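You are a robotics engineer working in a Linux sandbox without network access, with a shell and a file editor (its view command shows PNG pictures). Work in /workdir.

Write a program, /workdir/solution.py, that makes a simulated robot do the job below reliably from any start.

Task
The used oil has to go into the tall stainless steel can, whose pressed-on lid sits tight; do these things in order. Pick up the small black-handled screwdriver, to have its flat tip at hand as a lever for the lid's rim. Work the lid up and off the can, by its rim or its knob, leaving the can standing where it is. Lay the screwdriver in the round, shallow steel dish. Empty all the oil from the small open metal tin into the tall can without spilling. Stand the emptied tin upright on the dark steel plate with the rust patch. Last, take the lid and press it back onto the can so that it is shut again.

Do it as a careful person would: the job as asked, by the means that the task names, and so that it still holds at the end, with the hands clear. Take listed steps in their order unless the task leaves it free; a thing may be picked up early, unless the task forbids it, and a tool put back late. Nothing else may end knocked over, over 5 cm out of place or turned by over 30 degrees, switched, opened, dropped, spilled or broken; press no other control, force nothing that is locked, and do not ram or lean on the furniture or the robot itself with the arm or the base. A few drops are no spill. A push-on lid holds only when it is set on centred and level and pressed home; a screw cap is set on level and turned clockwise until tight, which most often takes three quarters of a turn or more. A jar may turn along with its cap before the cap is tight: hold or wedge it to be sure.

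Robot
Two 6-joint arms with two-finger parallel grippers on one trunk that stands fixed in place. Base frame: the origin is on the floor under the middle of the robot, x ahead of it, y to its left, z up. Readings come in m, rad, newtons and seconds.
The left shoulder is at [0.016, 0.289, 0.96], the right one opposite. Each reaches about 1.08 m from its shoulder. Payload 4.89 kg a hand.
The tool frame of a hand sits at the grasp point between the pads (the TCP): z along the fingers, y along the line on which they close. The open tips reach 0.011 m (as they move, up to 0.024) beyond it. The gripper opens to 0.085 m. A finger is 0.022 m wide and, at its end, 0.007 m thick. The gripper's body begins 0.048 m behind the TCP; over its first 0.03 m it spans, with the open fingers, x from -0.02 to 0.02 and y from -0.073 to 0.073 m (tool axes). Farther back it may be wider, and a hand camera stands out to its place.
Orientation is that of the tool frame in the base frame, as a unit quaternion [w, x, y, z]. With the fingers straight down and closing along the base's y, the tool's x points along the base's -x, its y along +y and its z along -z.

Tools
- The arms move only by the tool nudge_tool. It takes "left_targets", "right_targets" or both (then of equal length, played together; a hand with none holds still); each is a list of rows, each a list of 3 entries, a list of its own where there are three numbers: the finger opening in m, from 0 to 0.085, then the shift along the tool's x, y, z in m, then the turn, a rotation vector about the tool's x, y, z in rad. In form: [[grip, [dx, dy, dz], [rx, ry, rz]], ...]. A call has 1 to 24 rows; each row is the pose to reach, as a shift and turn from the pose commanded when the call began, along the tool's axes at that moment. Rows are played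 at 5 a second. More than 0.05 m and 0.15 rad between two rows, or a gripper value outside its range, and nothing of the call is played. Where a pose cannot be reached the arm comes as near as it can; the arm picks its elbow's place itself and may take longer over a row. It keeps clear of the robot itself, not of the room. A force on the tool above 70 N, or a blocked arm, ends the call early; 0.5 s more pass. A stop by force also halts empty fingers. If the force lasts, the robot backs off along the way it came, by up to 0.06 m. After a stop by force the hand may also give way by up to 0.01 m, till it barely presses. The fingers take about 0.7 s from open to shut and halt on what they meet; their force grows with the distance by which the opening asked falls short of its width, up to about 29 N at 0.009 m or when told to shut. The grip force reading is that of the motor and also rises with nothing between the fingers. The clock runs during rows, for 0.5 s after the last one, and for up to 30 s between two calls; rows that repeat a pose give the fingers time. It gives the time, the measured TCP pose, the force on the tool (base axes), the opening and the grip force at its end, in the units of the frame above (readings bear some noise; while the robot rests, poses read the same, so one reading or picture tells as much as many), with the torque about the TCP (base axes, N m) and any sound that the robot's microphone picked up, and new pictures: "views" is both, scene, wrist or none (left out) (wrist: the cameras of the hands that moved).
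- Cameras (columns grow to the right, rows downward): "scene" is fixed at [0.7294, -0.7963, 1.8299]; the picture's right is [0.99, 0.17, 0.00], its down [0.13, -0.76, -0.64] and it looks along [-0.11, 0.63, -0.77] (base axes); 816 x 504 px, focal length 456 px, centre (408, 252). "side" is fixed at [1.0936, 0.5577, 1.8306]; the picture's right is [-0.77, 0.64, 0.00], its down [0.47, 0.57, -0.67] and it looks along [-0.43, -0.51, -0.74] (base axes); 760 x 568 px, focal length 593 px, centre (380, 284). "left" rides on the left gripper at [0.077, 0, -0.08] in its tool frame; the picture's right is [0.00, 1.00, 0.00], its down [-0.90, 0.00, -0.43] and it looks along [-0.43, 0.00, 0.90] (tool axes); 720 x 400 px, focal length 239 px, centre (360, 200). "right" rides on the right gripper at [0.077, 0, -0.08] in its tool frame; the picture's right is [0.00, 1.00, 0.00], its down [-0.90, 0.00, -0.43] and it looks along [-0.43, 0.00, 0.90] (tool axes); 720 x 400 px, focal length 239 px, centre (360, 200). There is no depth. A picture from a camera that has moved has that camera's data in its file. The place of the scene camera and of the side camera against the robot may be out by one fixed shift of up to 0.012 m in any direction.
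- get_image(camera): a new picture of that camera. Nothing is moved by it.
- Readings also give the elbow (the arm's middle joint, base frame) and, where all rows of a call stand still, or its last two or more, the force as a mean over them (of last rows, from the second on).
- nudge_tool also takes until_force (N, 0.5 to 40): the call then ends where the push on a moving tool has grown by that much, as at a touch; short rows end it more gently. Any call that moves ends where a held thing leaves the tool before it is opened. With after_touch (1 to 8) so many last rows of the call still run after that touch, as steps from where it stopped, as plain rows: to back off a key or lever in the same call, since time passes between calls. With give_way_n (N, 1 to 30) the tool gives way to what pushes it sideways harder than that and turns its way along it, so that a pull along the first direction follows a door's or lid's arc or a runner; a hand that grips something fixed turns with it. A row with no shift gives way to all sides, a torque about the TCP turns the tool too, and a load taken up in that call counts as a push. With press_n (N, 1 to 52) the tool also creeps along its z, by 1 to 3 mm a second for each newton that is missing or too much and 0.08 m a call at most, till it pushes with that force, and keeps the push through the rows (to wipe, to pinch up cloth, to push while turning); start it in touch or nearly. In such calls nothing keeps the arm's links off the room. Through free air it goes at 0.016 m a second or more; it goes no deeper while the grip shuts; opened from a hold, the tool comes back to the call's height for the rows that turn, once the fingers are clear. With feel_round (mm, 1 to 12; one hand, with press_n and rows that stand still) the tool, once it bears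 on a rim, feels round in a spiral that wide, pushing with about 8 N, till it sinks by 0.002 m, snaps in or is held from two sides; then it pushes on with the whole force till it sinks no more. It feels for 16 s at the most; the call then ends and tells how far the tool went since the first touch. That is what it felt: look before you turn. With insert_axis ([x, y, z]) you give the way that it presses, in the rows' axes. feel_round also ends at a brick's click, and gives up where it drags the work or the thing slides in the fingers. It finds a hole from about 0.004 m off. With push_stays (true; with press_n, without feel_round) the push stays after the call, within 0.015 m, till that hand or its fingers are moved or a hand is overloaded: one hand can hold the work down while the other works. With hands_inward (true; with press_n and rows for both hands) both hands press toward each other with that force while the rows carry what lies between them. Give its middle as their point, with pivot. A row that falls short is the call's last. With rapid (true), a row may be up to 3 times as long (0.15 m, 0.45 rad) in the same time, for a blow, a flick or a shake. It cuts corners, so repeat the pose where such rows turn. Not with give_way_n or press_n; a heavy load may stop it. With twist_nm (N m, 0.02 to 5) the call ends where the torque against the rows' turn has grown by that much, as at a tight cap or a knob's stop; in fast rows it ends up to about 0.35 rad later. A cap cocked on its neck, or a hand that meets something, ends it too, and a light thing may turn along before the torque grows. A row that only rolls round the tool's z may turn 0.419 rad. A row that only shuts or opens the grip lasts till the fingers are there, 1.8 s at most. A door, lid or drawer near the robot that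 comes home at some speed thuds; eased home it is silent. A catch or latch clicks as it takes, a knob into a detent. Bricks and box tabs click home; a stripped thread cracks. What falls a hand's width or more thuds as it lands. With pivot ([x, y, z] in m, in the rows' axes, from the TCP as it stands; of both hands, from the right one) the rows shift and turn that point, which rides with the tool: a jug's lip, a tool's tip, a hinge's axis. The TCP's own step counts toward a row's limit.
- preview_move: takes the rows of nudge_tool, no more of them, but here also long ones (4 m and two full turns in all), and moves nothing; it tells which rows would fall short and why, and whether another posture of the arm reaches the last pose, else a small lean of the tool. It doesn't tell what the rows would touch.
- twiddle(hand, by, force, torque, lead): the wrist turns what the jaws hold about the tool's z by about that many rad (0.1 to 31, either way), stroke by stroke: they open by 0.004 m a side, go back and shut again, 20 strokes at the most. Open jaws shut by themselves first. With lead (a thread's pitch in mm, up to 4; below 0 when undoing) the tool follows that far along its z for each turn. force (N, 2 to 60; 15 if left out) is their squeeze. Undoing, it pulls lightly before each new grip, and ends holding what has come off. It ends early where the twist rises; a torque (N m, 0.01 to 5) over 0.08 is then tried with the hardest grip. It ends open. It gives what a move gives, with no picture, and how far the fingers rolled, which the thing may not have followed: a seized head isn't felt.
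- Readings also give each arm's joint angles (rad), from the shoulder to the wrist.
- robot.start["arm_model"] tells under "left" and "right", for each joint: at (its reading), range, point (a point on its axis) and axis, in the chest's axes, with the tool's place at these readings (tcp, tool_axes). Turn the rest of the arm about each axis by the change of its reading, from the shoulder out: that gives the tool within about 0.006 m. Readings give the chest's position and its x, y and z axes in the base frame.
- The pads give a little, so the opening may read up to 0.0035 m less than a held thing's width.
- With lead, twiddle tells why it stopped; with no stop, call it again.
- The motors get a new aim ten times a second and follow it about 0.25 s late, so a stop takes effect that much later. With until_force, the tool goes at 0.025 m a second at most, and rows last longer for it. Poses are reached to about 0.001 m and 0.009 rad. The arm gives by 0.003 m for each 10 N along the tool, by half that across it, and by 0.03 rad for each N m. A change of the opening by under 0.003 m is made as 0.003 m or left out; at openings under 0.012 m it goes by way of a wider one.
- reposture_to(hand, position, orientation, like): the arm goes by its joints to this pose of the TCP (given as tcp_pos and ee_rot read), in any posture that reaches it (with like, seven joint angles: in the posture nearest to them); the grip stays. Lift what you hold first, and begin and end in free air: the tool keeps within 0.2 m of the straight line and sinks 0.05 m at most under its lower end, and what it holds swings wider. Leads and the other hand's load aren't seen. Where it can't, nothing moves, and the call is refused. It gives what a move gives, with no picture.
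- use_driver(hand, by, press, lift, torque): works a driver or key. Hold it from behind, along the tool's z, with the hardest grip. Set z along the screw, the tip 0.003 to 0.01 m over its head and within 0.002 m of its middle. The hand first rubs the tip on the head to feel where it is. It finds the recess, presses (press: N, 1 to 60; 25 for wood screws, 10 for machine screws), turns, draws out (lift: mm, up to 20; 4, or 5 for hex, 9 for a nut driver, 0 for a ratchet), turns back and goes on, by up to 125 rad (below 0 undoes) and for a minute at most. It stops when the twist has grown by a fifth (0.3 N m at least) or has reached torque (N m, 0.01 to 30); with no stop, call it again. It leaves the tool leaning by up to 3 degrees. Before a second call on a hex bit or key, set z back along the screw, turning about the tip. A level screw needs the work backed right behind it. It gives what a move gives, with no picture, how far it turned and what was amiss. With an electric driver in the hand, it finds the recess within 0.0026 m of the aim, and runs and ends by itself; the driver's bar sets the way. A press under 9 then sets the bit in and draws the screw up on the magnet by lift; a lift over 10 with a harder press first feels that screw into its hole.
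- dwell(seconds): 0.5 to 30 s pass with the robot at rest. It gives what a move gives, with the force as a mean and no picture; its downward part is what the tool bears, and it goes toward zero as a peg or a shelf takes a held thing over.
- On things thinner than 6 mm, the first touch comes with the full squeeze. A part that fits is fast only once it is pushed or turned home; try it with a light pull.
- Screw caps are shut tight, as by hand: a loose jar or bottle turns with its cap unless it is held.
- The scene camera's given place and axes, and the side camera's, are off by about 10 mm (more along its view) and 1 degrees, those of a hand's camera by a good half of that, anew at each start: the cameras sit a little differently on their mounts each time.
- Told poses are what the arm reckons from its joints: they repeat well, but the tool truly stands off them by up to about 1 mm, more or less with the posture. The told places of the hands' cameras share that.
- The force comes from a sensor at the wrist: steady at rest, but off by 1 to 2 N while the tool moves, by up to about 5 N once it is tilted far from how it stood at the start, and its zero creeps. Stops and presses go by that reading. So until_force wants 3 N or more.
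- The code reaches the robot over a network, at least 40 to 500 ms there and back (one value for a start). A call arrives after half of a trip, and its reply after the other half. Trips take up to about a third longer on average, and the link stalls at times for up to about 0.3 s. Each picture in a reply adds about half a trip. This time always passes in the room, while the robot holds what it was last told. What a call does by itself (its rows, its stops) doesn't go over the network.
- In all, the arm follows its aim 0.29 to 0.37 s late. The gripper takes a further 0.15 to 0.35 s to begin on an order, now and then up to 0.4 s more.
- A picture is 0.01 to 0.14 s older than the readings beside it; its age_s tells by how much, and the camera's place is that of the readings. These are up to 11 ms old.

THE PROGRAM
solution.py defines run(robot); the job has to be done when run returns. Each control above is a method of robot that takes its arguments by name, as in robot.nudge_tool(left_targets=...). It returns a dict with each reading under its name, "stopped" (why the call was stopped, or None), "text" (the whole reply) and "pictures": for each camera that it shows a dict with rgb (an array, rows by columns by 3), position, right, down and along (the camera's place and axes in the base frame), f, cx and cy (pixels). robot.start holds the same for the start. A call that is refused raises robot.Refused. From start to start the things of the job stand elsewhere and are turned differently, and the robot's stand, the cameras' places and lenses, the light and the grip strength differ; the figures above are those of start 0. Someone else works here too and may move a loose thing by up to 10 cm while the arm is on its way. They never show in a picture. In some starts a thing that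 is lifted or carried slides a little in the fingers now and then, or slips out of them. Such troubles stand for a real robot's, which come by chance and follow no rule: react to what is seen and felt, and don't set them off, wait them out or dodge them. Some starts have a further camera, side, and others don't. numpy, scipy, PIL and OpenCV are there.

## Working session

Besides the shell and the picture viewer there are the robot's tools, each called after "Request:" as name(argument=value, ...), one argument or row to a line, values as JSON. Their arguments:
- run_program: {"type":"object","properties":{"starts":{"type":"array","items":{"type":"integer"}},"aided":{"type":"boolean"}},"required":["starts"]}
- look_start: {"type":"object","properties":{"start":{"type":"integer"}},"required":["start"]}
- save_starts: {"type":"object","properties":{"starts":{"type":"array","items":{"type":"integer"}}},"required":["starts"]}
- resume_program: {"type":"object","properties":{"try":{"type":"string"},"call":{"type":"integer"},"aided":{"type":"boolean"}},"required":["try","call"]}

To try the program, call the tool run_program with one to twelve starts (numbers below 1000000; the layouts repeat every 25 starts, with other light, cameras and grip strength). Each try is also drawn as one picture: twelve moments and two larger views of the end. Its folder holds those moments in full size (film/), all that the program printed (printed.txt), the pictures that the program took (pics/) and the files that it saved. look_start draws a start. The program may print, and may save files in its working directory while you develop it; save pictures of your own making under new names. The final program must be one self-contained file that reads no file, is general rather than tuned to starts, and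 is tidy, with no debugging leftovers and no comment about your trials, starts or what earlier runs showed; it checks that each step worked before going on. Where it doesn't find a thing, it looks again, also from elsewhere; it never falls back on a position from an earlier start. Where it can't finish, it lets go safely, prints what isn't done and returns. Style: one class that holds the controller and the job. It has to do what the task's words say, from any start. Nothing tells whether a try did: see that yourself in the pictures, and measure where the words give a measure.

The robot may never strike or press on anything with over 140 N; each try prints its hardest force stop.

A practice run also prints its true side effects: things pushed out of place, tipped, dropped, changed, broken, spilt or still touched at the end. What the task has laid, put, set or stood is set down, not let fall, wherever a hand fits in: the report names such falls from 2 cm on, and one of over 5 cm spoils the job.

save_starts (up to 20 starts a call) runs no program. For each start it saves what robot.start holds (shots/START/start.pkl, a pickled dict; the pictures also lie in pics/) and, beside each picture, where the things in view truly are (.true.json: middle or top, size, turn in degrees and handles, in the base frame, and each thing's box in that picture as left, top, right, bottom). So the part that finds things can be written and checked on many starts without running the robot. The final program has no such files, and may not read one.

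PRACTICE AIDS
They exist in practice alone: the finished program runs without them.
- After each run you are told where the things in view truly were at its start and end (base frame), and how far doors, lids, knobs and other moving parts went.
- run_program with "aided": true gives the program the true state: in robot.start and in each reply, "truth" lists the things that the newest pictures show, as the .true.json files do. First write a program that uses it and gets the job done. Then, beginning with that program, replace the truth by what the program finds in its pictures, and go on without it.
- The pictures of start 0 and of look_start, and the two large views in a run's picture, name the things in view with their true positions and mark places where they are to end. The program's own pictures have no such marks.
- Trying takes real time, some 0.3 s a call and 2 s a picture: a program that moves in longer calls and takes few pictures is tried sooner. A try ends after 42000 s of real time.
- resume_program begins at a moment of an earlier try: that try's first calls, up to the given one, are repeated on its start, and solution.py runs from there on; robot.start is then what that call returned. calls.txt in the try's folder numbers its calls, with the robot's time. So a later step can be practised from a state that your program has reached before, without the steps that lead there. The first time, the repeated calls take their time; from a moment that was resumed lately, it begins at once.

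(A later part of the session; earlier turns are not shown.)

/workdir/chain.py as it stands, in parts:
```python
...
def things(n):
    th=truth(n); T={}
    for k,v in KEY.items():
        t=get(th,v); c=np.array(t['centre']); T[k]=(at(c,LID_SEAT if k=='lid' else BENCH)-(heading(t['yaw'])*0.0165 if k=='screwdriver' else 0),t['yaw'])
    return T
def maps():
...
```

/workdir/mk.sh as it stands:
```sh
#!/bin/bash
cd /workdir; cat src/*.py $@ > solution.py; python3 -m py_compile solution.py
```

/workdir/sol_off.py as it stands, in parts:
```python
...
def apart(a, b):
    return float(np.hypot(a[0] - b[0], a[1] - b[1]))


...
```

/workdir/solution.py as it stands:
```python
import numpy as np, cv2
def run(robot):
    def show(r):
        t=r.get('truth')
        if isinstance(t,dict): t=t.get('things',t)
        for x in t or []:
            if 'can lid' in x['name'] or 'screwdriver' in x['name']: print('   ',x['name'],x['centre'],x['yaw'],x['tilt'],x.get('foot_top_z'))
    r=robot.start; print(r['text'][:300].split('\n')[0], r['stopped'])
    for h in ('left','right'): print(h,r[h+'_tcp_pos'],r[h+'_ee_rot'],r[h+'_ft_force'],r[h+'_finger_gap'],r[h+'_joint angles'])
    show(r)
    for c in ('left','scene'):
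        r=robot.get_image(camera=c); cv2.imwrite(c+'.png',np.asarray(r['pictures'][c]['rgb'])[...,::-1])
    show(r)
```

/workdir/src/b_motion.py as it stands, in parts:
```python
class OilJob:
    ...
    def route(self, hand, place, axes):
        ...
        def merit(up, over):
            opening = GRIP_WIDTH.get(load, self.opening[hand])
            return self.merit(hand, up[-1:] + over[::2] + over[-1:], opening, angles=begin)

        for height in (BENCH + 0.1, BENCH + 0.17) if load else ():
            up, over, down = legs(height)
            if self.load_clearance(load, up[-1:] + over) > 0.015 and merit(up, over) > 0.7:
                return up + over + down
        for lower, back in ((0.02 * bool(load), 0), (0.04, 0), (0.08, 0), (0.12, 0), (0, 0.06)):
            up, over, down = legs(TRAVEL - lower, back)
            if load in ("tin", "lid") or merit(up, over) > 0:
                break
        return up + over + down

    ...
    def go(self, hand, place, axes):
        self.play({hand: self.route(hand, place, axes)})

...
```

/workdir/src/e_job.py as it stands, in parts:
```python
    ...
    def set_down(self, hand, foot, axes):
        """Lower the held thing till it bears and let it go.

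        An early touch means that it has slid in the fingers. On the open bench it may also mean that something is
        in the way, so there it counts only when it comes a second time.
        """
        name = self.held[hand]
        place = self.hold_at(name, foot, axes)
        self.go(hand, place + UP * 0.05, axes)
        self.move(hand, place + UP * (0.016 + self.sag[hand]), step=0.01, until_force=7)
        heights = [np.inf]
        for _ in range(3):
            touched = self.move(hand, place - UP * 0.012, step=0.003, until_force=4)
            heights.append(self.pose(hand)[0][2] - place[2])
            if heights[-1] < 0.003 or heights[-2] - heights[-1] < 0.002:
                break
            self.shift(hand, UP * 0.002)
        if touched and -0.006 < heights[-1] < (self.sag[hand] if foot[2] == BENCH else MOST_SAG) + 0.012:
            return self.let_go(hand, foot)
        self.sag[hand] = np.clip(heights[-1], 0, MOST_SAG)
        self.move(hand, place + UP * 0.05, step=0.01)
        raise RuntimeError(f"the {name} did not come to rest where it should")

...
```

```bash
cd /workdir && cat src/c_vision.py src/d_find.py
```

```text
    # ------------------------------------------------------------------ pictures

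    def look(self, hand):
        """A picture from the camera of a hand at rest, with all that is needed to measure in it."""
        self.note(self.robot.dwell(seconds=0.5))
        self.aimed[hand] = self.pose(hand)
        self.note(self.robot.get_image(camera=hand))
        return self.view(hand, self.reply["pictures"][hand], self.pose(hand), self.gap(hand))

    @staticmethod
    def view(hand, picture, tool, gap):
        rgb = np.asarray(picture["rgb"], np.float32)
        return {"hand": hand, "rgb": rgb, "grey": rgb.mean(axis=2), "tool": tool, "gap": gap, "f": picture["f"],
                "eye": np.array(picture["position"], float), "middle": np.array([picture["cx"], picture["cy"]]) - 0.5,
                "frame": np.array([picture[axis] for axis in ("right", "down", "along")], float).T}

    def camera(self, view, mount=None):
        """Place and axes of a view's camera, corrected for how it sits on the hand."""
        mount = self.mount[view["hand"]] if mount is None else mount
        return view["eye"] + view["frame"] @ mount[:3], view["frame"] @ turn(mount[3:])

    def project(self, view, points):
        eye, frame = self.camera(view)
        local = (points - eye) @ frame
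        return (local[..., :2] * view["f"] / np.maximum(local[..., 2:], 1e-3) + view["middle"]).astype(np.float32)

    def back_project(self, view, pixels, height, mount=None):
        """Where the rays through these pixels meet a level plane."""
        eye, frame = self.camera(view, mount)
        rays = (pixels - view["middle"]) / view["f"] @ frame[:, :2].T + frame[:, 2]
        return eye + rays * (height - eye[2]) / np.minimum(rays[..., 2:], -1e-3)

    def unhidden(self, view):
        """1 where the hand's own fingers leave the picture free."""
        place, axes = view["tool"]
        half = view["gap"] / 2
        reach = 0.025 - 0.014 * (view["gap"] / WIDE_OPEN) ** 2
        pad = [(0.012, half, half + 0.009, reach), (0.012, half, half + 0.016, -0.027)]
        link = [(0.019, half - 0.012, half + 0.02, -0.022), (0.02, 0.0, half + 0.04, -0.06)]
        palm = [(0.035, 0.0, 0.045, -0.05), (0.035, 0.0, 0.045, -0.08)]
        free = np.ones(view["grey"].shape, np.uint8)
        for side, part in itertools.product((-1, 1), (pad, link, palm)):
            corners = np.array([[x, side * y, z] for wide, *ys, z in part for x in (-wide, wide) for y in ys])
            cv2.fillConvexPoly(free, cv2.convexHull(self.project(view, corners @ axes.T + place)).astype(np.int32), 0)
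        free[[0, -1]] = free[:, [0, -1]] = 0
        return cv2.erode(free, np.ones((7, 7), np.uint8)).astype(np.float32)

    def sample(self, view, points, layer="grey"):
        """What the picture shows at a grid of points, and which of them can be seen."""
        pixels = self.project(view, points)
        return (cv2.remap(view[layer], pixels, None, cv2.INTER_LINEAR, borderMode=cv2.BORDER_REPLICATE),
                cv2.remap(self.unhidden(view), pixels, None, cv2.INTER_NEAREST) > 0)

    def calibrate(self, views):
        """Find how a camera sits on its hand: the bench's grain has to agree between all its views."""
        hand, step, half = views[0]["hand"], 0.0015, 14
        points = grid(views[0]["tool"][0] * [0, 0.6, 0] + [0.8, 0, BENCH], (0.27, 0.5), step)
        for search, slack in ((22, 0.003), (6, 0.0008), (3, 0.0004)):
            flats, usable = [], []
            for view in views:
                flat, seen = self.sample(view, points)
                flat = np.log(flat + 10)
                flats.append(cv2.GaussianBlur(flat, (0, 0), 1.0) - cv2.GaussianBlur(flat, (0, 0), 5))
                sight = self.camera(view)[0] - points
                seen &= sight[..., 2] > 0.5 * np.linalg.norm(sight, axis=2)
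                usable.append(cv2.erode(seen.astype(np.uint8), np.ones((2 * half + 1,) * 2, np.uint8)) > 0)
            pairs, edge = [], half + search
            for a, b in itertools.combinations(range(len(views)), 2):
                matches = []
                for i, j in np.argwhere((usable[a] & usable[b])[edge:-edge:20, edge:-edge:20]) * 20 + edge:
                    scores = cv2.matchTemplate(flats[b][i - edge:i + edge + 1, j - edge:j + edge + 1],
                                               flats[a][i - half:i + half + 1, j - half:j + half + 1],
                                               cv2.TM_CCOEFF_NORMED)
                    peak = summit(scores)
                    if peak and scores.max() > 0.7:
                        matches.append((points[i, j], points[i, j] + at(peak[0] - search, 0) * step, peak[1]))
                if matches:
                    here, there, sharpness = map(np.array, zip(*matches))
                    pairs.append((views[a], self.project(views[a], here), views[b], self.project(views[b], there),
                                  sharpness))
            if sum(len(pair[1]) for pair in pairs) < 40:
                raise RuntimeError(f"the {hand} camera does not see the bench")

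            def misfit(mount):
                gaps = [np.einsum("nij,nj->ni", sharpness, (self.back_project(a, in_a, BENCH, mount)
                                                            - self.back_project(b, in_b, BENCH, mount))[:, :2])
                        for a, in_a, b, in_b, sharpness in pairs]
                return np.r_[np.concatenate(gaps).ravel() / slack, mount / 0.02]

            fit = least_squares(misfit, self.mount[hand], loss="cauchy", x_scale=0.01)
            self.mount[hand] = fit.x
        self.wood[hand] = np.log(10 + np.median(np.concatenate(
            [cv2.remap(a["rgb"], in_a[None], None, cv2.INTER_LINEAR)[0] for a, in_a, *_ in pairs]), axis=0))

    # ------------------------------------------------------------------ finding things

    def trust(self, view, points, seen):
        """How much a view tells of these points: nothing behind the fingers or the can, most from close above."""
        sight = self.camera(view)[0] - points
        distance = np.linalg.norm(sight, axis=2)
        if "can" in self.places and points[0, 0, 2] < LID_SEAT:
            to_can = (self.places["can"] - points)[..., :2]
            along = sight[..., :2] * ((CAN_TOP + 0.01 - points[..., 2:]) / np.maximum(sight[..., 2:], 0.01))
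            share = ((to_can * along).sum(axis=2) / (along ** 2).sum(axis=2).clip(1e-9)).clip(0, 1)
            seen = seen & (np.linalg.norm(to_can - along * share[..., None], axis=2) > LID_RADIUS + 0.003)
        return seen * (sight[..., 2] / distance - 0.3).clip(0) / distance ** 2

    def edges(self, views, points, step):
        """Edges that lie in the plane of these points, as doubled directions, and where any view saw it."""
        total, weights = 0, 0
        for view in views:
            flat, seen = self.sample(view, points, "rgb")
            flat = cv2.GaussianBlur(np.log(flat + 20), (0, 0), max(0.7, 0.0007 / step))
            along_x, along_y = np.gradient(flat, step, axis=(0, 1))
            slopes = along_y - 1j * along_x
            weight = self.trust(view, points, seen)
            strength = (np.abs(slopes) ** 2).mean(axis=2)
            total = total + weight * (slopes ** 2).mean(axis=2) / (strength + (30 + 0.03 / step) ** 2)
            weights = weights + weight
        return total / np.maximum(weights, 1e-6), (weights > 0).astype(float)

    def colours(self, views, points):
        """The logarithm of the colours in a plane against the bench's wood, as most views have them."""
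        layers = []
        for view in views:
            flat, seen = self.sample(view, points, "rgb")
            layers.append(np.where(self.trust(view, points, seen)[..., None] > 0.5,
                                   np.log(flat + 10) - self.wood[view["hand"]], np.inf))
        layers = np.sort(layers, axis=0)
        count = np.isfinite(layers).sum(axis=0, keepdims=True)
        middle = sum(np.take_along_axis(layers, index, 0)[0] for index in ((count - 1).clip(0) // 2, count // 2)) / 2
        return np.where(count[0] > 0, middle, 0).astype(np.float32), count[0, ..., 0] > 0

    @staticmethod
    def wooden(colours):
        red, green, blue = np.moveaxis(colours, 2, 0)
        return (np.abs(blue - red) < 0.16) & (np.abs(red - green) < 0.1) & (np.abs(green) < 0.55)

    def clue(self, name, views, points, step):
        """A function of the turn that tells, from 0 to 1, where on the bench a thing's colours suit it."""
        inside = (points[..., 0] > self.corner[0] + 0.012) & (points[..., 1] < self.corner[1] - 0.012)
        if name not in MARKS or step < 0.001:
            return lambda spin: inside
        mixture, blur, enough, *spots, summary = MARKS[name]
        colours, seen = self.colours(views, points)
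        layer = np.where(seen, (colours @ mixture).clip(None, 1.0), float(name == "screwdriver"))
        layer = cv2.GaussianBlur(layer, (0, 0), blur / step)

        def contrast(spin):
            on, off = ([np.roll(layer, (-round(spot.real), -round(spot.imag)), (0, 1))
                        for spot in np.multiply(group, spin / step)] for group in spots)
            return ((np.min(on, axis=0) - summary(off, axis=0)) / enough).clip(0, 1) * inside * seen
        return contrast

    def match(self, name, views, middle, halves, step, turns):
        """Places on a grid and turns at which a thing's outlines lie on edges, and how well; the best come first."""
        outlines = SHAPES[name][0]
        rim = int(max(np.abs(outline[0]).max() for *_, outline in outlines) / step) + 2
        points = grid(middle, np.add(halves, rim * step), step)
        fields = {height: self.edges(views, points + UP * height, step) for height in {line[0] for line in outlines}}
        likely = self.clue(name, views, points + UP * outlines[0][0], step)
        found = []
        for degrees in turns:
            spin = np.exp(1j * np.radians(degrees))
            scores = likely(spin)
            for height, weight, (outline, directions) in outlines:
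                field, seen = fields[height]
                cells = tuple(np.round(part / step).astype(int) + rim for part in ((outline * spin).real,
                                                                                   (outline * spin).imag))
                kernel = np.zeros((2 * rim + 1,) * 2, complex)
                np.add.at(kernel, cells, (directions * spin) ** 2 / len(outline))
                along = cv2.filter2D(field.real, -1, kernel.real) + cv2.filter2D(field.imag, -1, kernel.imag)
                scores = scores * (along / cv2.filter2D(seen, -1, np.abs(kernel)).clip(0.7)).clip(0.01) ** weight
            scores = scores[rim:-rim, rim:-rim]
            peak = summit(scores)
            cell = peak[0] if peak else np.unravel_index(scores.argmax(), scores.shape)
            found.append((at(points[rim, rim, :2] + np.multiply(cell, step), middle[2]), float(degrees), scores.max()))
        return sorted((each for i, each in enumerate(found) if each[2] >= max(
            found[i - 1][2], found[(i + 1) % len(found)][2])), key=lambda each: -each[2])

    def driver_likeness(self, views, place, degrees):
        """How much a place shows a dark handle with sharp sides and a thin shaft before it, from 0 to 1."""
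        strip = grid([0.017, 0, HANDLE_WIDTH / 2], (0.037, 0.012), 0.0005)
        x, y = strip[:, 0, 0], strip[0, :, 1]
        colours, seen = self.colours(views, strip @ yaw(degrees).T + place)
        handle, neck = colours[x < 0.02, :, 1], colours[np.abs(x - 0.028) < 0.002, :, 1]
        sides = [(handle[:, np.abs(side * y - 0.01) < 0.0012].mean(axis=1)
                  - handle[:, np.abs(side * y - 0.0025) < 0.0027].mean(axis=1)).clip(0, 0.35).mean() / 0.35
                 for side in (-1, 1)]
        end = neck[:, np.abs(np.abs(y) - 0.005) < 0.0014].mean(axis=0).min() - handle[-6:, np.abs(y) < 0.005].mean()
        across = colours[x > 0.028].mean(axis=0)
        bends = np.abs(across[6:] + across[:-6] - 2 * across[3:-3]).max(axis=1)
        on, off = bends[np.abs(y[3:-3]) < 0.0032].mean(), bends[np.abs(y[3:-3]) > 0.0048].mean()
        return np.prod(sides) * np.interp(end, (0, 0.3), (0.6, 1)) * on / (on + off + 0.04) * seen.mean() ** 4

    def locate(self, name, views, middle, halves):
        """A thing's foot and turn near a middle that lies at its foot's height, and how sure that is."""
        period, found = SHAPES[name][1], []
        for place, degrees, score in self.match(name, views, middle, halves, 0.002, range(0, max(period, 1), 6))[:6]:
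            place, degrees, fit = self.match(name, views, place, 0.004, 0.0005,
                                             degrees + np.arange(-5, 5.1) if period else [0])[0]
            if name != "screwdriver":
                return place, degrees, score
            found.append((place, degrees, fit * self.driver_likeness(views, place, degrees)))
        return max(found, key=lambda each: each[2])

    def survey(self):
        """Look over the bench with the free hands, and find all that is not known."""
        hands = [hand for hand in HANDS if self.held[hand] not in ("tin", "lid")]
        further = 0.03 * np.sin(len(self.views))
        views = []
        for x, y, z, lean, roll in SURVEY:
            goals = {"left": ([x + further, y, z], roll), "right": ([x + further, y - 0.6, z], -roll)}
            self.play({hand: self.route(hand, np.array(goals[hand][0]), aim(0, lean, goals[hand][1]))
                       for hand in hands})
            views += [self.look(hand) for hand in hands]
        self.views += views
        for hand in hands:
            if hand not in self.wood:
                self.calibrate([view for view in self.views if view["hand"] == hand])
        if self.bare is None:
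            self.map_bench(views)
        for name in SIZES:
            if name in self.lost:
                feet = (LID_SEAT, BENCH)[:1 if self.lid_fast else 2] if name == "lid" else (BENCH,)
                place, degrees, score = max((self.locate(name, views, np.array([0.74, 0.0, foot]), (0.24, 0.68))
                                             for foot in feet), key=lambda found: found[2])
                self.record(name, place, degrees)
                if score < 0.5 * SHAPES[name][2]:
                    self.lost.add(name)

    def map_bench(self, views):
        """Find the bench's front left corner, and how much bare wood there is around each of its points."""
        points = grid([0.76, 0.0, BENCH + 0.004], (0.3, 0.7), 0.004)
        colours, seen = self.colours(views, points)
        colours = cv2.GaussianBlur(colours, (0, 0), 1)
        bare = seen & self.wooden(colours) & (self.edges(views, points, 0.004)[0].real < 0.1)
        greyness = np.median(colours[:, 75:-75, 2] - colours[:, 75:-75, 0], axis=1)
        front = np.argmax(np.cumsum(greyness - np.median(greyness[:12]) / 2)) + 1
        end = np.argmax(np.cumsum(bare[front:].mean(axis=0) - 0.25))
        bare[:front] = bare[:, end:] = False
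        self.corner = points[front, end]
        self.bare = points, cv2.distanceTransform(np.pad(bare, 1).astype(np.uint8), cv2.DIST_L2, 5)[1:-1, 1:-1] * 0.004

    def record(self, name, place, degrees):
        self.places[name], self.turns[name] = place, degrees
        self.lost.discard(name)
        if name == "lid" and place[2] == LID_SEAT and self.lid_fast:
            self.record("can", at(place, BENCH), 0.0)

    def grounded(self, name, place):
        """A place at the height of what a loose thing lies on there."""
        if name not in GRIP_WIDTH or place[2] == LID_SEAT:
            return place
        if "dish" in self.places and apart(place, self.places["dish"]) < 0.065:
            return at(place, BENCH + DISH_FLOOR)
        on_plate = "plate" in self.places and np.all(np.abs(
            (place - self.places["plate"]) @ yaw(self.turns["plate"]))[:2] < (PLATE_LENGTH / 2, PLATE_WIDTH / 2))
        return at(place, BENCH + PLATE_HEIGHT * on_plate)

    def look_at(self, name, hand, ways, distance, aside=(0, 0)):
        """A picture of a thing's last known place, with any load over the bench; ways gives the hand's axes."""
        known = self.places[name]
        top = known + at(aside, SHAPES[name][0][0][0])
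        flatter = heading(self.outward(hand, known) - 90) * 0.17 * (self.held[hand] != "tin")
        poses = [(top - axes @ (CAMERA + SIGHT * (distance + back)), axes) for more in range(3)
                 for back in (0, 0.06, 0.12) for axes in (turn(flatter * more) @ way for way in ways(known))]

        def merit(pose):
            over_bench = np.interp(pose[0][0] - self.corner[0], (0, 0.07), (0.4, 1)) if self.held[hand] else 1
            return self.merit(hand, [pose], self.opening[hand]) * over_bench

        self.go(hand, *self.best(poses, merit, "look at the " + name))
        return self.look(hand)

    def find(self, name, hand, ways):
        """Look at a thing from close by till it is where it was last seen, and from elsewhere if need be."""
        if name in self.lost:
            self.survey()
        near, views = 0.25 if self.held[hand] == "tin" else 0.2, []
        for _ in range(4):
            known = self.places[name]
            for distance, aside in ((near, (0, 0)), (0.33, (0, 0)), (0.3, (-0.05, 0.08)), (0.3, (0.05, -0.08))):
                views.append(self.look_at(name, hand, ways, distance, aside))
                place, degrees, score = self.locate(name, views[-1:], known, 0.13 if distance == near else 0.18)
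                if self.grounded(name, place)[2] != place[2]:
                    place, degrees, score = self.locate(name, views[-1:], self.grounded(name, place), 0.02)
                if score > SHAPES[name][2]:
                    break
            doubtful = name == "screwdriver" and len(views) > 2 and score < 0.42
            post = self.standing_driver(views, known) if doubtful else None
            if post is not None:
                self.topple_driver(post)
                views = []
            elif score <= SHAPES[name][2]:
                break
            else:
                self.record(name, place, degrees)
                if apart(known, place) < 0.02:
                    return place
        self.lost.add(name)
        raise RuntimeError(f"the {name} is not to be seen")

    def standing_driver(self, views, middle):
        """Where all views show a lone dark post, as of the screwdriver on end after a fall; None if nowhere."""
        points, layers = grid(at(middle, BENCH), 0.13, 0.001), []
        disc = cv2.getStructuringElement(cv2.MORPH_ELLIPSE, (25, 25))
        for view, height in itertools.product(views, (0.02, 0.03, 0.042)):
            flat, seen = self.sample(view, points + UP * height)
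            dark = cv2.morphologyEx(cv2.GaussianBlur(np.log(flat + 10), (0, 0), 2), cv2.MORPH_BLACKHAT, disc)
            layers.append(np.where(seen, dark, np.inf))
        post = np.where(np.isfinite(layers).mean(axis=0) > 0.7, np.sort(layers, axis=0)[len(layers) // 6], 0)
        post = post - cv2.dilate(post, cv2.circle(np.zeros_like(disc), (12, 12), 12, 1))
        for mirror in ("can", "tin"):
            post[np.linalg.norm((points - self.places[mirror])[..., :2], axis=2) < SIZES[mirror][0] + 0.015] = 0
        return points[np.unravel_index(post.argmax(), post.shape)] if post.max() > 0.26 else None

    def check(self, name, view):
        """Stop where a picture does not show a thing in its place, unless a better look found it there after all."""
        known = self.places[name]
        fit = self.match(name, [view], known, 0.006, 0.0005, [self.turns[name]])[0][2]
        if fit < UNMOVED[name] and apart(known, self.doubted) > 0.005:
            self.doubted = known
            raise RuntimeError(f"the {name} seems to have been moved")

    def confirm(self, name, base, hand, ways, within):
        """See that a thing which was let go has stayed near the middle of its base; gives the picture."""
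        view, goal = self.look_at(name, hand, ways, 0.2), at(self.places[base], self.places[name][2])
        self.check(base, view)
        if (self.locate(name, [view], goal, 0.7 * within)[2] < 0.6 * SHAPES[name][2]
                and apart(self.find(name, hand, ways), goal) > within):
            raise RuntimeError(f"the {name} has not stayed where it was put")
        return view

    def free_spots(self, name, hand):
        """Places on bare wood with room for a thing and clear of the other arm, the roomiest and nearest first."""
        points, room = self.bare
        for other, place in self.places.items():
            if other not in self.held.values():
                room = np.minimum(room, np.linalg.norm(points[..., :2] - place[:2], axis=2) - SIZES[other][0]
                                  - (0.04 if other in ("can", "tin") else 0))
        room, points = room[::5, ::5].ravel() - SIZES[name][0], points[::5, ::5].reshape(-1, 3)
        beside = np.abs(points[:, 1] - (self.places["can"][1] - 0.15))
        cost = 0.2 * points[:, 0] + 0.1 * beside - np.minimum(room, 0.035)
        usable = (room > 0.005) & (points[:, 1] > -0.25 if hand == "left" else points[:, 1] < 0.05)
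        spots = []
        for i in np.argsort(cost):
            if usable[i] and all(apart(points[i], spot) > 0.025 for spot in spots):
                spots.append(at(points[i], BENCH))
        return spots

    def in_mouth(self, view):
        """The shares of the held tin's mouth that show oil, and of its far side that show the bench instead."""
        place, axes = view["tool"]
        disc = grid(UP * (TIN_HEIGHT - TIN_GRASP), TIN_RADIUS, 0.001)
        points = disc @ self.grasp_axes["left"] @ axes.T + place
        colours = np.log(self.sample(view, points, "rgb")[0] + 10) - self.wood["left"]
        inside = np.linalg.norm(disc[..., :2], axis=2) < 0.85 * TIN_RADIUS
        far = disc @ heading(bearing(self.grasp_axes["left"][:, 2])) > 0.68 * TIN_RADIUS
        return (colours[..., 1] - colours[..., 2] > 0.4)[inside].mean(), self.wooden(colours)[inside & far].mean()
```

```bash
cd /workdir && cat off.py tg.py chain.py rnd.py ld.py lint.py; cat dev1.py dev6.py mkkeep.py; ls runs | tail -30
```

```text
"offline helpers"
import pickle,glob,numpy as np,cv2,time,types,sys
from lay import truth,get
from mont import mont
np.set_printoptions(precision=4,suppress=True,linewidth=200)
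src=''.join(open(f).read() for f in sorted(glob.glob('/workdir/src/*.py')))
open('/workdir/sol_off.py','w').write(src)
from sol_off import *
KEY={'can':'can','lid':'can lid','screwdriver':'screwdriver','dish':'dish','tin':'oil tin','plate':'rusty'}
def job(n):
    r=types.SimpleNamespace(start=pickle.load(open(f'/workdir/shots/{n%25}/start.pkl','rb'))); return OilJob(r)
def load(d):
    n=int(d.split('start')[-1]); s=job(n); V=[]
    for v in pickle.load(open(d+'/views.pkl','rb')):
        pic=dict(v['pic']); pic['rgb']=cv2.imdecode(pic['rgb'],1); w=s.view(v['hand'],pic,v['pose'],v['gap']); w['truth']=v.get('truth'); w['tag']=v.get('tag'); V.append(w)
    th=truth(n%25); T={k:get(th,v) for k,v in KEY.items()}
    return n,s,V,T
DIRS=sorted(glob.glob('/workdir/runs/02[34]_start*'),key=lambda d:int(d.split('start')[-1]))
def bgr(a): return np.ascontiguousarray(np.clip(a,0,255).astype('u1')[...,::-1]) if a.ndim==3 else cv2.cvtColor(np.clip(a,0,255).astype('u1'),cv2.COLOR_GRAY2BGR)
def cal(d):
    n,s,V,T=load(d)
    try: s.mount,s.wood=pickle.load(open(d+'/mount.pkl','rb'))
    except FileNotFoundError:
        for h in HANDS: s.calibrate([v for v in V[:10] if v['hand']==h])
        pickle.dump((s.mount,s.wood),open(d+'/mount.pkl','wb'))
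    s.map_bench(V[:10])
    return n,s,V,T
import json
def recon(d):
    n=int(d.split('start')[-1]); s=job(n); V=[]
    C=np.array([[0,1,0],[-0.9,0,-0.43],[-0.43,0,0.9]]).T
    s0=s.robot.start; p0=s0['pictures']['left']; P,A=s.pose('left')
    C=A.T@np.array([p0[k] for k in('right','down','along')],float).T; E=A.T@(np.array(p0['position'])-P)
    for f in sorted(glob.glob(d+'/pics/*.png')):
        b=f.split('/')[-1]
        if b.startswith('000'): continue
        h=b[4:-4]; pic=json.load(open(f[:-3]+'json')); pic['rgb']=cv2.imread(f)[...,::-1]
        A=np.array([pic[k] for k in('right','down','along')],float).T@C.T
        V.append(s.view(h,pic,(np.array(pic['position'])-A@E,A),0.085 if h=='left' or len(V)<10 else 0.06))
    try: s.mount,s.wood=pickle.load(open(d+'/mount.pkl','rb'))
    except FileNotFoundError:
        for h in HANDS: s.calibrate([v for v in V[:10] if v['hand']==h])
        pickle.dump((s.mount,s.wood),open(d+'/mount.pkl','wb'))
    s.map_bench(V[:10])
    for name in SIZES:
        if name in s.lost: s.record(name,*s.locate(name,V[:10],np.array([0.74,0,LID_SEAT if name=='lid' else BENCH]),(0.24,0.68))[:2])
    return s,V
from off import *
import collections
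rng=np.random.default_rng(0); C=collections.defaultdict(list)
class Stop(Exception): pass
for k in range(150):
    n=k%25; s=job(n); th=truth(n)
    for nm,key in KEY.items():
        c=get(th,key)['centre']; s.places[nm]=at(c,LID_SEAT if nm=='lid' else BENCH)
    s.corner=np.array([min(s.places[o][0] for o in('screwdriver','tin'))-0.045,0.6,BENCH])
    while True:
        r=rng.uniform(0.066,0.13); h=s.places['can']+heading(rng.uniform(170,350))*r; a=rng.uniform(0,360)
        ends=[h+heading(a)*t for t in np.linspace(-0.024,0.057,9)]
        if min(apart(e,s.places['can']) for e in ends)>0.065 and all(min(apart(e,s.places[o]) for e in ends)>SIZES[o][0]+0.01 for o in('tin','dish')) and h[0]>s.corner[0]+0.03: break
    s.turns['screwdriver']=a; s.places['screwdriver']=h; foot=h+heading(a)*0.0085
    m=lambda ax:s.approach_merit('right','screwdriver',foot,ax,0.022)
    res='none'
    if max(map(m,s.driver_ways([0],(0,5,-5,10,-10))))>=0.1: res='plain'
    else:
        for L in ((0,),(10,-10),(16,-16)):
            if any(m(ax)>0.05 for ax in s.driver_ways((0,20,-20,35,-35,-50,-62),L)): res=L[0]; break
    if res=='none':
        def go(*a): raise Stop
        s.go=go
        try: s.shove_driver()
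        except Stop: res='shove'
        except RuntimeError: print(k,(h-s.places['can']).round(3),round(a),s.places['can'],s.corner[0])
    C[res].append(round(r,3))
for k,v in C.items(): print(k,len(v),np.percentile(v,(0,50,100)))
"offline planning chain with truth in place of vision"
from off import *
import inspect,os,copy
from scipy.spatial.transform import Rotation as Rot
class Refused(Exception): pass
class Fake:
    Refused=Refused
    def __init__(s): s.start=pickle.load(open('/workdir/shots/0/start.pkl','rb'))
class Sim(OilJob):
    def setup(s,T,bare,corner):
        s.T=T; s.q={h:s.home[h] for h in HANDS}; s.p=dict(s.aimed); s.bare0=bare; s.corner=corner; s.msg=[]; s.near=(9,''); s.clear=(9,''); s.rows=0; s.wood={h:0 for h in HANDS}
    def pose(s,h): return s.p[h] if hasattr(s,'p') else OilJob.pose(s,h)
    def joints(s,h): return s.q[h] if hasattr(s,'q') else OilJob.joints(s,h)
    def gap(s,h): return GRIP_WIDTH[s.taking] if s.opening[h]==0 else s.opening[h]
    def note(s,r): pass
    def lift_force(s,h): return 0
    def take(s,hand,name,*a): s.taking=name; return OilJob.take(s,hand,name,*a)
    def let_go(s,hand,foot):
        n=s.held[hand]; s.T[n]=(foot-(heading(s.T[n][1])*0.0085 if n=='screwdriver' else 0),s.T[n][1]); OilJob.let_go(s,hand,foot)
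    def look(s,h): return None
    def check(s,*a): pass
    def match(s,*a): return [(0,0,1)]
    def in_mouth(s,v): return 0,0
    def locate(s,name,views,middle,halves): return s.T[name][0],s.T[name][1],1.0
    def map_bench(s,v): s.bare=s.bare0[0],s.bare0[1].copy()
    def lever_once(s,*a): OilJob.lever_once(s,*a); s.lid_fast=False
    def best(s,choices,merit,what):
        c=OilJob.best(choices,merit,what); m=merit(c)
        if m<0.5: s.msg.append('tight %s %.2f'%(what,m))
        return c
    def plan_pour(s,sense):
        p,m=OilJob.plan_pour(s,sense)
        if s.held['left'] and m<0.5: s.msg.append('tight pour %.2f'%m)
        return p,m
    def balls(s,h):
        place,axes,pts,_=s.forward(h,s.q[h])
        c=[HAND_BALLS[:,:3]@axes.T+place,[place],np.linspace(pts[2],pts[3],6),[pts[4]]]; r=np.r_[HAND_BALLS[:,3],0.02,[0.06]*7]
        return np.vstack(c),r
    def play(s,paths,**k):
        st=[f.function for f in inspect.stack(0)[1:7]]; who=next((f for f in st if f not in('move','shift','go','grip','<dictcomp>')),''); touch=k.get('until_force')==4
        n=max(map(len,paths.values()))
        if touch: n=max(1,n-(1 if who=='feel_for_seat' else 4))
        if who=='feel_for_seat' and touch: s.lid_fast=True
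        bad=0
        for i in range(n):
            for h,p in paths.items():
                pl,R=p[min(i,len(p)-1)]
                assert np.linalg.norm(pl-s.p[h][0])<0.0501 and np.linalg.norm(turn_vector(R@s.p[h][1].T))<0.1501,(who,pl-s.p[h][0])
                q=s.inverse(h,pl,R,s.q[h]); s.p[h]=s.aimed[h]=(pl,R)
                if q is None:
                    bad+=1
                    if i==n-1:
                        q=s.inverse(h,pl,R); s.msg.append('UNREACH end %s %s'%(who,h))
                        if q is not None: s.q[h]=q
                else:
                    s.q[h]=q
                    if 'go' in st[:2] or who in('take','survey'):
                        c=s.clearance(h,q,s.opening[h] or 0.02,tuple(s.T) if who=='survey' else ('screwdriver',)+((s.taking,) if who=='take' else ())+(('lid','can') if who=='pry_lid' and pl[2]<1.1 else ()))
                        s.clear=min(s.clear,(round(c,3),who+' '+h))
            if i%2==0 and who not in('pry_lid','lever_once'):
                (a,ra),(b,rb)=s.balls('left'),s.balls('right')
                s.near=min(s.near,(round((np.linalg.norm(a[:,None]-b,axis=2)-ra[:,None]-rb).min(),3),who))
        if bad: s.msg.append('off-path %s %s %d'%(who,'/'.join(paths),bad))
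        s.rows+=n
        return touch
Fake.dwell=lambda s,seconds:None
def things(n):
    th=truth(n); T={}
    for k,v in KEY.items():
        t=get(th,v); c=np.array(t['centre']); T[k]=(at(c,LID_SEAT if k=='lid' else BENCH)-(heading(t['yaw'])*0.0165 if k=='screwdriver' else 0),t['yaw'])
    return T
def maps():
    try: return pickle.load(open('maps.pkl','rb'))
    except FileNotFoundError: pass
    M={}
    for d in sorted(glob.glob('runs/0[23]*_start*'),reverse=True):
        n=int(d.split('start')[-1])%25
        if n not in M and os.path.exists(d+'/views.pkl'):
            try: _,s,V,T=cal(d); M[n]=(s.bare,s.corner)
            except Exception as e: pass
    pickle.dump(M,open('maps.pkl','wb')); return M
def go(T,bare,corner,tag):
    s=Sim(Fake()); s.setup(T,bare,corner)
    import builtins,sol_off
    sol_off.print=lambda *a:s.msg.append(a[0]) if 'is done' not in a[0] else None
    t=time.time(); s.work()
    m=list(dict.fromkeys(s.msg))
    print(tag,'rows',s.rows,'near %.3f %s'%s.near,'clr %.3f %s'%s.clear,'%.0fs'%(time.time()-t),'|',' | '.join(m),flush=True); return s
if __name__=='__main__':
    M=maps(); print(sorted(M))
    for n in map(int,sys.argv[1:]) if sys.argv[1:] else range(25):
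        go(things(n),*M.get(n,M[0]),'%2d'%n)
from chain import *
M=maps()
def layout(k):
    g=np.random.default_rng(k); m=int(g.integers(24)); bare,corner=M[m]; x0=corner[0]
    R={'can':(0.09,0.26,-0.16,0.26),'screwdriver':(0.03,0.22,-0.4,0.0),'dish':(0.07,0.23,-0.58,-0.2),'tin':(0.04,0.23,-0.02,0.4),'plate':(0.05,0.24,0.26,0.6)}
    while 1:
        T={n:(np.array([x0+g.uniform(a,b),g.uniform(c,d),BENCH]),g.uniform(-180,180)) for n,(a,b,c,d) in R.items()}
        if all(apart(T[a][0],T[b][0])>SIZES[a][0]+SIZES[b][0]+(0.04 if 'tin' in(a,b) else 0.005) for a,b in itertools.combinations(T,2)) and T['can'][0][0]<0.9: break
    T['lid']=(at(T['can'][0],LID_SEAT),0)
    return T,bare,corner
if __name__=='__main__':
  for k in range(int(sys.argv[1]),int(sys.argv[2])):
    T,bare,corner=layout(k)
    go(T,bare,corner,'%3d '%k+' '.join('%s(%.2f %.2f)'%(n[0],*T[n][0][:2]) for n in T if n!='lid'))
from chain import *
import chain
M=maps(); R=[]
op=Sim.go
def g(s,h,p,a):
    path=s.route(h,p,a); who=[f.function for f in inspect.stack(0)[1:5]]
    if s.held[h]:
        P=np.array([q for q,_ in path]); R.append('%s:%s z%.2f/%.2f e%.2f'%(s.held[h][:3],who[0][:4],P[:,2].max()-BENCH,p[2]-BENCH,P[:,0].min()-s.corner[0])+(' az%d'%bearing(a[:,2]) if who[0]=='look_at' and s.held[h]=='tin' else ''))
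    s.play({h:path})
Sim.go=g
for n in map(int,sys.argv[1:]):
    R.clear(); go(things(n),*M.get(n,M[0]),'%2d'%n); print('    ',' | '.join(R))
import ast,builtins,symtable
src=open('/workdir/solution.py').read(); t=ast.parse(src)
c=[n for n in t.body if isinstance(n,ast.ClassDef)][0]
meth={f.name for f in c.body if isinstance(f,ast.FunctionDef)}
init=[f for f in c.body if getattr(f,'name','')=='__init__'][0]
attrs=lambda n,k:{a.attr for a in ast.walk(n) if isinstance(a,ast.Attribute) and getattr(a.value,'id','')=='self' and isinstance(a.ctx,k)}
used=attrs(c,ast.Load); print('undefined attrs',used-meth-attrs(init,ast.Store)); print('unused',(meth|attrs(init,ast.Store))-used-{'__init__','work'})
top=symtable.symtable(src,'s','exec'); g={s.get_name() for s in top.get_symbols() if s.is_assigned() or s.is_imported() or s.is_namespace()}
ref=set()
def walk(x):
    for s in x.get_symbols():
        if s.is_referenced() and (x is top or s.is_global()): ref.add(s.get_name())
    for k in x.get_children(): walk(k)
walk(top); print('undefined names',ref-g-set(dir(builtins))); print('unused globals',g-ref-{'run'})
print('long lines',[i+1 for i,l in enumerate(src.split('\n')) if len(l)>120])
import pickle
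np.set_printoptions(precision=4,suppress=True,linewidth=200)
class Dev(OilJob):
    dump=[]; tr={}; log=open('log.txt','w')
    def say(s,*a): print(s.reply['time_s'],*a,file=s.log,flush=True)
    def note(s,r):
        t=r.get('truth')
        if isinstance(t,dict): t=t.get('things',t)
        for x in t or []:
            n=x['name']
            k='lid' if 'can lid' in n else 'can' if 'rag can' in n else 'screwdriver' if 'screwdriver' in n else 'dish' if 'dish' in n else 'tin' if 'oil tin' in n else 'plate' if 'rusty' in n else None
            if k: s.tr[k]=x
        h=[l for l in r['text'].split('\n') if l.startswith('heard')]
        if h: s.say('   ',h)
        if r['stopped'] and 'changed by as much' not in r['stopped']: s.say('    STOP',r['stopped'][:150])
        OilJob.note(s,r)
    def look(s,h):
        v=OilJob.look(s,h); pic=dict(s.reply['pictures'][h]); pic['rgb']=cv2.imencode('.png',pic['rgb'])[1]
        s.dump.append(dict(hand=h,pic=pic,pose=s.pose(h),gap=s.gap(h),truth=dict(s.tr),tag=None)); return v
    def locate(s,name,views,middle,halves):
        p,a,sc=OilJob.locate(s,name,views,middle,halves); e=''
        if len(views)==1: s.dump[-1]['tag']=(name,middle,dict(s.places),dict(s.held))
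        if name in s.tr:
            c=np.array(s.tr[name]['centre']); y=s.tr[name]['yaw']
            if name=='screwdriver': c=c-heading(y)*0.0165
            e='err %s %s'%(((p-c)[:2]*1000).round(1),round((a-y+180)%360-180) if name=='screwdriver' else '')
        s.say('see',len(s.dump)-1,name,p.round(4),a,'score %.2f'%sc,e); return p,a,sc
    def in_mouth(s,v):
        o=OilJob.in_mouth(s,v); s.say('oil,wood',np.round(o,3)); return o
    def take(s,hand,name,*a):
        f=OilJob.take(s,hand,name,*a); s.say('took',name,s.pose(hand)[0],s.pose(hand)[1][2].round(2),s.gap(hand),'F0',f); return f
    def lift_force(s,h):
        f=OilJob.lift_force(s,h); s.say('    Fz',h,f); return f
    def let_go(s,hand,foot):
        s.say('let go',s.held[hand],foot,'dz',round(1000*(s.pose(hand)[0]-s.hold_at(s.held[hand],foot,s.pose(hand)[1]))[2],1),np.round(s.reply[hand+'_ft_force'],1)); OilJob.let_go(s,hand,foot)
    def check(s,name,view):
        f=lambda d:s.match(name,[view],s.places[name]+d,0.006,0.0005,[s.turns[name]])[0][2]
        s.say('check',len(s.dump)-1,name,'%.2f'%f(0),'off',*['%.2f'%max(f(heading(a)*r) for a in range(0,360,60)) for r in (0.02,0.06)])
        return OilJob.check(s,name,view)
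    def best(s,choices,merit,what):
        c=OilJob.best(choices,merit,what); m=merit(c)
        if m<0.6: s.say('tight',what,round(m,2))
        return c
    def feel_for_seat(s):
        t=s.reply['time_s']; r=OilJob.feel_for_seat(s); s.say('seat',r,'%.0fs'%(s.reply['time_s']-t),((s.pose('left')[0]-s.hold_at('lid',at(s.places['can'],LID_SEAT),s.pose('left')[1]))*1e3).round(1)); return r
    lev=None
    def lever_once(s,az,rim,*a):
        s.say('lever',az,round(rim,4),*a)
        if s.lev is None or s.lev[2]!=rim: s.f0={h:np.array(s.reply[h+'_ft_force']) for h in HANDS}
        s.lev=(az,True,rim)
        try: return OilJob.lever_once(s,az,rim,*a)
        finally: s.lev=(az,False,rim)
    def play(s,paths,**k):
        try: st=OilJob.play(s,paths,**k)
        except RuntimeError as e:
            s.say('  ERR',e,{h:(p[-1][0].round(3),s.pose(h)[0].round(3),s.joints(h).round(2)) for h,p in paths.items()}); s.say(s.reply['text'][:600]); raise
        if s.lev and s.lev[1]:
            u=heading(s.lev[0]); v=heading(s.lev[0]+90); o=[]; c=at(s.places['can'],0)
            for h in ('right','left'):
                f=np.array(s.reply[h+'_ft_force'])-s.f0[h]; p=s.blade() if h=='right' else s.pose(h)[0]; e=s.pose(h)[0]-s.aimed[h][0]
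                o+=['%s u%6.1f v%5.1f z%7.1f e%5.1f %4.1f F %5.1f %5.1f %5.1f |'%(h[0],(p-c)@u*1e3,(p-c)@v*1e3,p[2]*1e3,e@u*1e3,e[2]*1e3,f@u,f@v,f[2])]
            s.say(*o,'gap %.1f'%(s.gap('right')*1e3))
        return st
_print=print
def print(*a,**k):
    if 'file' not in k: _print('>>>',*a,file=Dev.log,flush=True)
    _print(*a,**k)
def run(robot):
    s=Dev(robot)
    try: s.work()
    finally: pickle.dump(s.dump,open('views.pkl','wb')); pickle.dump((s.mount,s.wood),open('mount.pkl','wb'))
def run(robot):
    s=resumed(robot)
    try:
        s.opening['right']=0.06; s.work()
    finally: pickle.dump(s.dump,open('views.pkl','wb')); pickle.dump((s.mount,s.wood),open('mount.pkl','wb'))
import pickle,sys,numpy as np
s=pickle.load(open(f'/workdir/shots/{int(sys.argv[1])%25}/start.pkl','rb'))
keep={k:s[k] for k in ('arm_model','chest axes','chest position','left_joint angles','right_joint angles')}
def plain(x):
    if isinstance(x,dict): return {k:plain(v) for k,v in x.items()}
    if isinstance(x,(list,tuple,np.ndarray)): return [plain(v) for v in x]
    return x.item() if isinstance(x,np.generic) else x
open('/workdir/keep.py','w').write('KEEP=%r\n'%plain(keep)+'''
def resumed(robot,cls=None):
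    class R:
        def __getattr__(s,k): return getattr(robot,k)
    r=R(); r.start={**robot.start,**KEEP}; s=(cls or Dev)(r); s.reply={**r.start,**robot.start}; return s
''')
073_start24
074_start116
074_start136
074_start24
074_start61
075_start136
075_start24
075_start61
076_start136
076_start24
077_start126
078_start126
079_start126
080_start126
080_start61
081_start127
082_start128
082_start129
082_start130
082_start131
082_start132
082_start133
082_start134
082_start135
082_start137
082_start138
082_start139
082_start140
083_start132
084_start139
```

```bash
cd /workdir && python3 - <<'E'
import re
p='src/b_motion.py'; s=open(p).read()
old="""        for lower, back in ((0.02 * bool(load), 0), (0.04, 0), (0.08, 0), (0.12, 0), (0, 0.06)):
"""
new="""        for lower, back in [(0.02 * bool(load), 0)] + [(0.04 * steps, 0) for steps in range(1, 7)] + [(0, 0.06)]:
"""
assert old in s; open(p,'w').write(s.replace(old,new))
p='src/e_job.py'; s=open(p).read()
old='''        An early touch means that it has slid in the fingers. On the open bench it may also mean that something is
        in the way, so there it counts only when it comes a second time.
'''
new='''        An early touch means that it has slid in the fingers. It may also mean that something is in the way, so
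        with the tin on the open bench it counts only when it comes a second time.
'''
assert old in s; s=s.replace(old,new)
old='''        if touched and -0.006 < heights[-1] < (self.sag[hand] if foot[2] == BENCH else MOST_SAG) + 0.012:
'''
new='''        leeway = self.sag[hand] if name == "tin" and foot[2] == BENCH else MOST_SAG
        if touched and -0.006 < heights[-1] < leeway + 0.012:
'''
assert old in s; s=s.replace(old,new)
open(p,'w').write(s)
E
cat > far.py <<'E'
from chain import *
M=maps()
g=np.random.default_rng(1)
for k in range(int(sys.argv[1]),int(sys.argv[2])):
    g=np.random.default_rng(k)
    n=k%25; T=things(n); bare,corner=M.get(n,M[0])
    while 1:
        p=np.array([g.uniform(0.84,0.97),g.uniform(-0.45,0.15),BENCH])
        if all(apart(p,T[o][0])>SIZES[o][0]+0.06 for o in ('can','tin','dish')): break
    T['screwdriver']=(p,g.uniform(-180,180))
    if k==0: T=things(14); bare,corner=M[14]; T['screwdriver']=(np.array([0.891,-0.206,BENCH]),81); p=T['screwdriver'][0]
    go(T,bare,corner,'%2d (%.2f %.2f %4d)'%(k,p[0],p[1],T['screwdriver'][1]))
E
nproc; (timeout 500 python3 far.py 0 8 & timeout 500 python3 far.py 8 16 & wait) 2>&1 | cut -c1-330
```

```text
2
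 0 (0.89 -0.21   81) rows 854 near 0.129 look_at clr 0.009 take left 1s | 
 8 (0.88 0.02  133) rows 863 near 0.169 look_at clr 0.004 take right 2s | tight take the screwdriver 0.35
 9 (0.95 -0.28   37) rows 883 near 0.169 look_at clr 0.009 take left 2s | 
10 (0.96 -0.33  118) rows 797 near 0.170 look_at clr 0.009 take left 1s | 
11 (0.86 -0.15   36) rows 958 near 0.046 look_at clr 0.009 take left 2s | 
 1 (0.91 0.12 -128) rows 387 near 0.201 survey clr 0.001 look_at right 7s | off-path look_at right 4 | Trouble with picking up the screwdriver: there is no safe way to get at the screwdriver. | Not done: picking up the screwdriver, taking the lid off, laying the screwdriver in the dish, pouring the oil, standing the tin on the p
 2 (0.87 -0.27  113) rows 773 near 0.169 look_at clr 0.009 take left 1s | 
 3 (0.85 -0.31  108) rows 785 near 0.169 look_at clr 0.009 take left 1s | 
 4 (0.96 -0.14  171) rows 950 near 0.169 look_at clr 0.009 take left 2s | 
12 (0.87 0.12 -111) rows 396 near 0.201 survey clr 0.028 look_at right 7s | Trouble with picking up the screwdriver: there is no safe way to get at the screwdriver. | Not done: picking up the screwdriver, taking the lid off, laying the screwdriver in the dish, pouring the oil, standing the tin on the plate, shutting the can.
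 5 (0.94 0.03    5) rows 386 near 0.201 survey clr 0.015 look_at right 7s | Trouble with picking up the screwdriver: there is no safe way to get at the screwdriver. | Not done: picking up the screwdriver, taking the lid off, laying the screwdriver in the dish, pouring the oil, standing the tin on the plate, shutting the can.
 6 (0.91 -0.24  -47) rows 847 near 0.169 look_at clr 0.009 take left 2s | tight look at the plate 0.42
13 (0.95 0.06  111) rows 386 near 0.201 survey clr 0.026 look_at right 8s | Trouble with picking up the screwdriver: there is no safe way to get at the screwdriver. | Not done: picking up the screwdriver, taking the lid off, laying the screwdriver in the dish, pouring the oil, standing the tin on the plate, shutting the can.
14 (0.95 -0.23   72) rows 810 near 0.130 look_at clr 0.009 take left 1s | 
 7 (0.92 0.09   99) rows 402 near 0.201 survey clr 0.036 look_at right 7s | Trouble with picking up the screwdriver: there is no safe way to get at the screwdriver. | Not done: picking up the screwdriver, taking the lid off, laying the screwdriver in the dish, pouring the oil, standing the tin on the plate, shutting the can.
15 (0.93 0.04  -56) rows 402 near 0.201 survey clr 0.015 look_at right 8s | Trouble with picking up the screwdriver: there is no safe way to get at the screwdriver. | Not done: picking up the screwdriver, taking the lid off, laying the screwdriver in the dish, pouring the oil, standing the tin on the plate, shutting the can.
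```

```bash
cd /workdir && cat runs/082_start139/printed.txt; cat runs/082_start132/printed.txt; tail -5 runs/082_start139/calls.txt | cut -c1-200
```

```text
Trouble with taking the lid off: the screwdriver slipped out of the right hand.
Trouble with taking the lid off: the screwdriver slipped out of the right hand.
Trouble with taking the lid off: the right hand did not get where it was sent.
Trouble with taking the lid off: the right hand did not get where it was sent.
Trouble with taking the lid off: the right hand did not get where it was sent.
Trouble with taking the lid off: the right hand did not get where it was sent.
Trouble with taking the lid off: the right hand did not get where it was sent.
Trouble with taking the lid off: the right hand did not get where it was sent.
Not done: taking the lid off, laying the screwdriver in the dish, pouring the oil, standing the tin on the plate, shutting the can.
Trouble with picking up the screwdriver: the fingers missed the screwdriver.
Trouble with taking the lid off: the lid did not come to rest where it should.
Trouble with taking the lid off: the lid slipped out of the left hand.
Trouble with taking the lid off: the lid is not to be seen.
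Trouble with taking the lid off: the lid seems to have been moved.
Trouble with taking the lid off: the lid seems to have been moved.
Trouble with taking the lid off: the fingers missed the lid.
Trouble with taking the lid off: the fingers missed the lid.
Trouble with taking the lid off: the fingers missed the lid.
The right hand is not clear: the screwdriver slipped out of the right hand.
Not done: taking the lid off, laying the screwdriver in the dish, pouring the oil, standing the tin on the plate, shutting the can.
94 235.9 s nudge_tool
95 237.4 s nudge_tool
96 241.0 s nudge_tool
97 242.5 s nudge_tool
98 244.1 s nudge_tool
```

```bash
cd /workdir && ./mk.sh && python3 lint.py && (timeout 500 python3 chain.py 0 1 2 3 4 5 6 7 8 9 10 11 12 & timeout 500 python3 chain.py 13 14 15 16 17 18 19 20 21 22 23 24 & wait) 2>&1 | cut -c1-200 && cp solution.py final_085.py
```

```text
undefined attrs set()
unused set()
undefined names set()
unused globals set()
long lines []
[0, 1, 2, 3, 4, 5, 6, 7, 8, 9, 10, 11, 12, 13, 14, 15, 16, 17, 18, 19, 20, 21, 22, 23]
 0 rows 800 near 0.169 look_at clr 0.009 take left 1s | 
[0, 1, 2, 3, 4, 5, 6, 7, 8, 9, 10, 11, 12, 13, 14, 15, 16, 17, 18, 19, 20, 21, 22, 23]
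13 rows 838 near 0.129 look_at clr 0.009 take left 1s | 
14 rows 795 near 0.129 look_at clr 0.009 take left 1s | 
 1 rows 813 near 0.169 look_at clr 0.009 take left 1s | 
 2 rows 775 near 0.169 look_at clr 0.009 take left 1s | 
15 rows 877 near 0.165 rest clr 0.009 take left 1s | 
 3 rows 800 near 0.169 look_at clr 0.009 take left 1s | 
16 rows 820 near 0.157 feel_for_seat clr 0.009 take left 1s | tight look at the plate 0.47
 4 rows 883 near 0.169 look_at clr 0.009 take left 1s | 
17 rows 823 near 0.152 look_at clr 0.009 take left 1s | 
 5 rows 844 near 0.170 look_at clr 0.008 take right 1s | 
18 rows 813 near 0.169 look_at clr 0.009 take left 1s | 
19 rows 834 near 0.169 look_at clr 0.009 take left 1s | 
 6 rows 800 near 0.169 look_at clr 0.009 take left 1s | tight look at the plate 0.42
20 rows 846 near 0.169 look_at clr 0.009 take left 1s | 
 7 rows 811 near 0.169 look_at clr 0.009 take left 1s | 
21 rows 764 near 0.169 look_at clr 0.009 take left 1s | 
 8 rows 782 near 0.169 look_at clr 0.009 take left 1s | 
 9 rows 831 near 0.170 look_at clr 0.009 take left 1s | 
22 rows 779 near 0.183 look_at clr 0.009 take left 2s | 
10 rows 774 near 0.169 look_at clr 0.009 take left 1s | 
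23 rows 814 near 0.169 look_at clr 0.009 take left 1s | 
11 rows 909 near 0.046 look_at clr 0.009 take left 1s | 
24 rows 792 near 0.169 look_at clr 0.009 take left 1s | tight look at the dish 0.40 | tight look at the plate 0.40
12 rows 915 near 0.169 look_at clr 0.009 take left 1s | 
```

Request:
run_program(
  starts=[141],
)

```text
start 141: the program ran to its end; ended at 386 s after 181 calls; force stops 0; side effects: none; picture: runs/085_start141/film.png
truly, at the start (base frame, m): small screwdriver middle [0.684, -0.093, 0.886], turned 41.0 degrees; stainless rag can middle [0.72, 0.07, 0.971], turned 97.0 degrees; steel parts dish middle [0.728, -0.388, 0.901], turned -32.0 degrees; open oil tin middle [0.587, 0.318, 0.901], turned 152.0 degrees; rusty steel plate middle [0.609, 0.523, 0.885], turned 51.0 degrees; rag can lid middle [0.72, 0.07, 1.064], turned 97.0 degrees
truly, at the end (base frame, m): small screwdriver middle [0.728, -0.389, 0.901], turned 3.0 degrees; stainless rag can middle [0.724, 0.069, 0.971], turned 101.0 degrees; steel parts dish middle [0.728, -0.388, 0.901], turned -32.0 degrees; open oil tin middle [0.616, 0.521, 0.911], turned 170.0 degrees; rusty steel plate middle [0.609, 0.523, 0.885], turned 51.0 degrees; rag can lid middle [0.724, 0.069, 1.064], turned 106.0 degrees; aluminium workpiece middle [0.53, -0.765, 1.023], turned -90.0 degrees; vice jaw middle [0.518, -0.762, 0.955], slid to -0.0004 (shut -0.036, open 0.07)
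truly, parts that move: vice jaw slides from -36 (shut) to 70 (open) mm: -0.4 at the start, -0.4 to -0.4 on the way, -0.4 at the end; lamp lower arm turns from -10 (shut) to 14 (open) degrees: -0 at the start, -0 to -0 on the way, -0 at the end; vice handle turns from 0 (shut) to 360 (open) degrees: -39.4 at the start, -39.4 to -39.4 on the way, -39.4 at the end
Trouble with picking up the screwdriver: the fingers missed the screwdriver.
The job is done.
```

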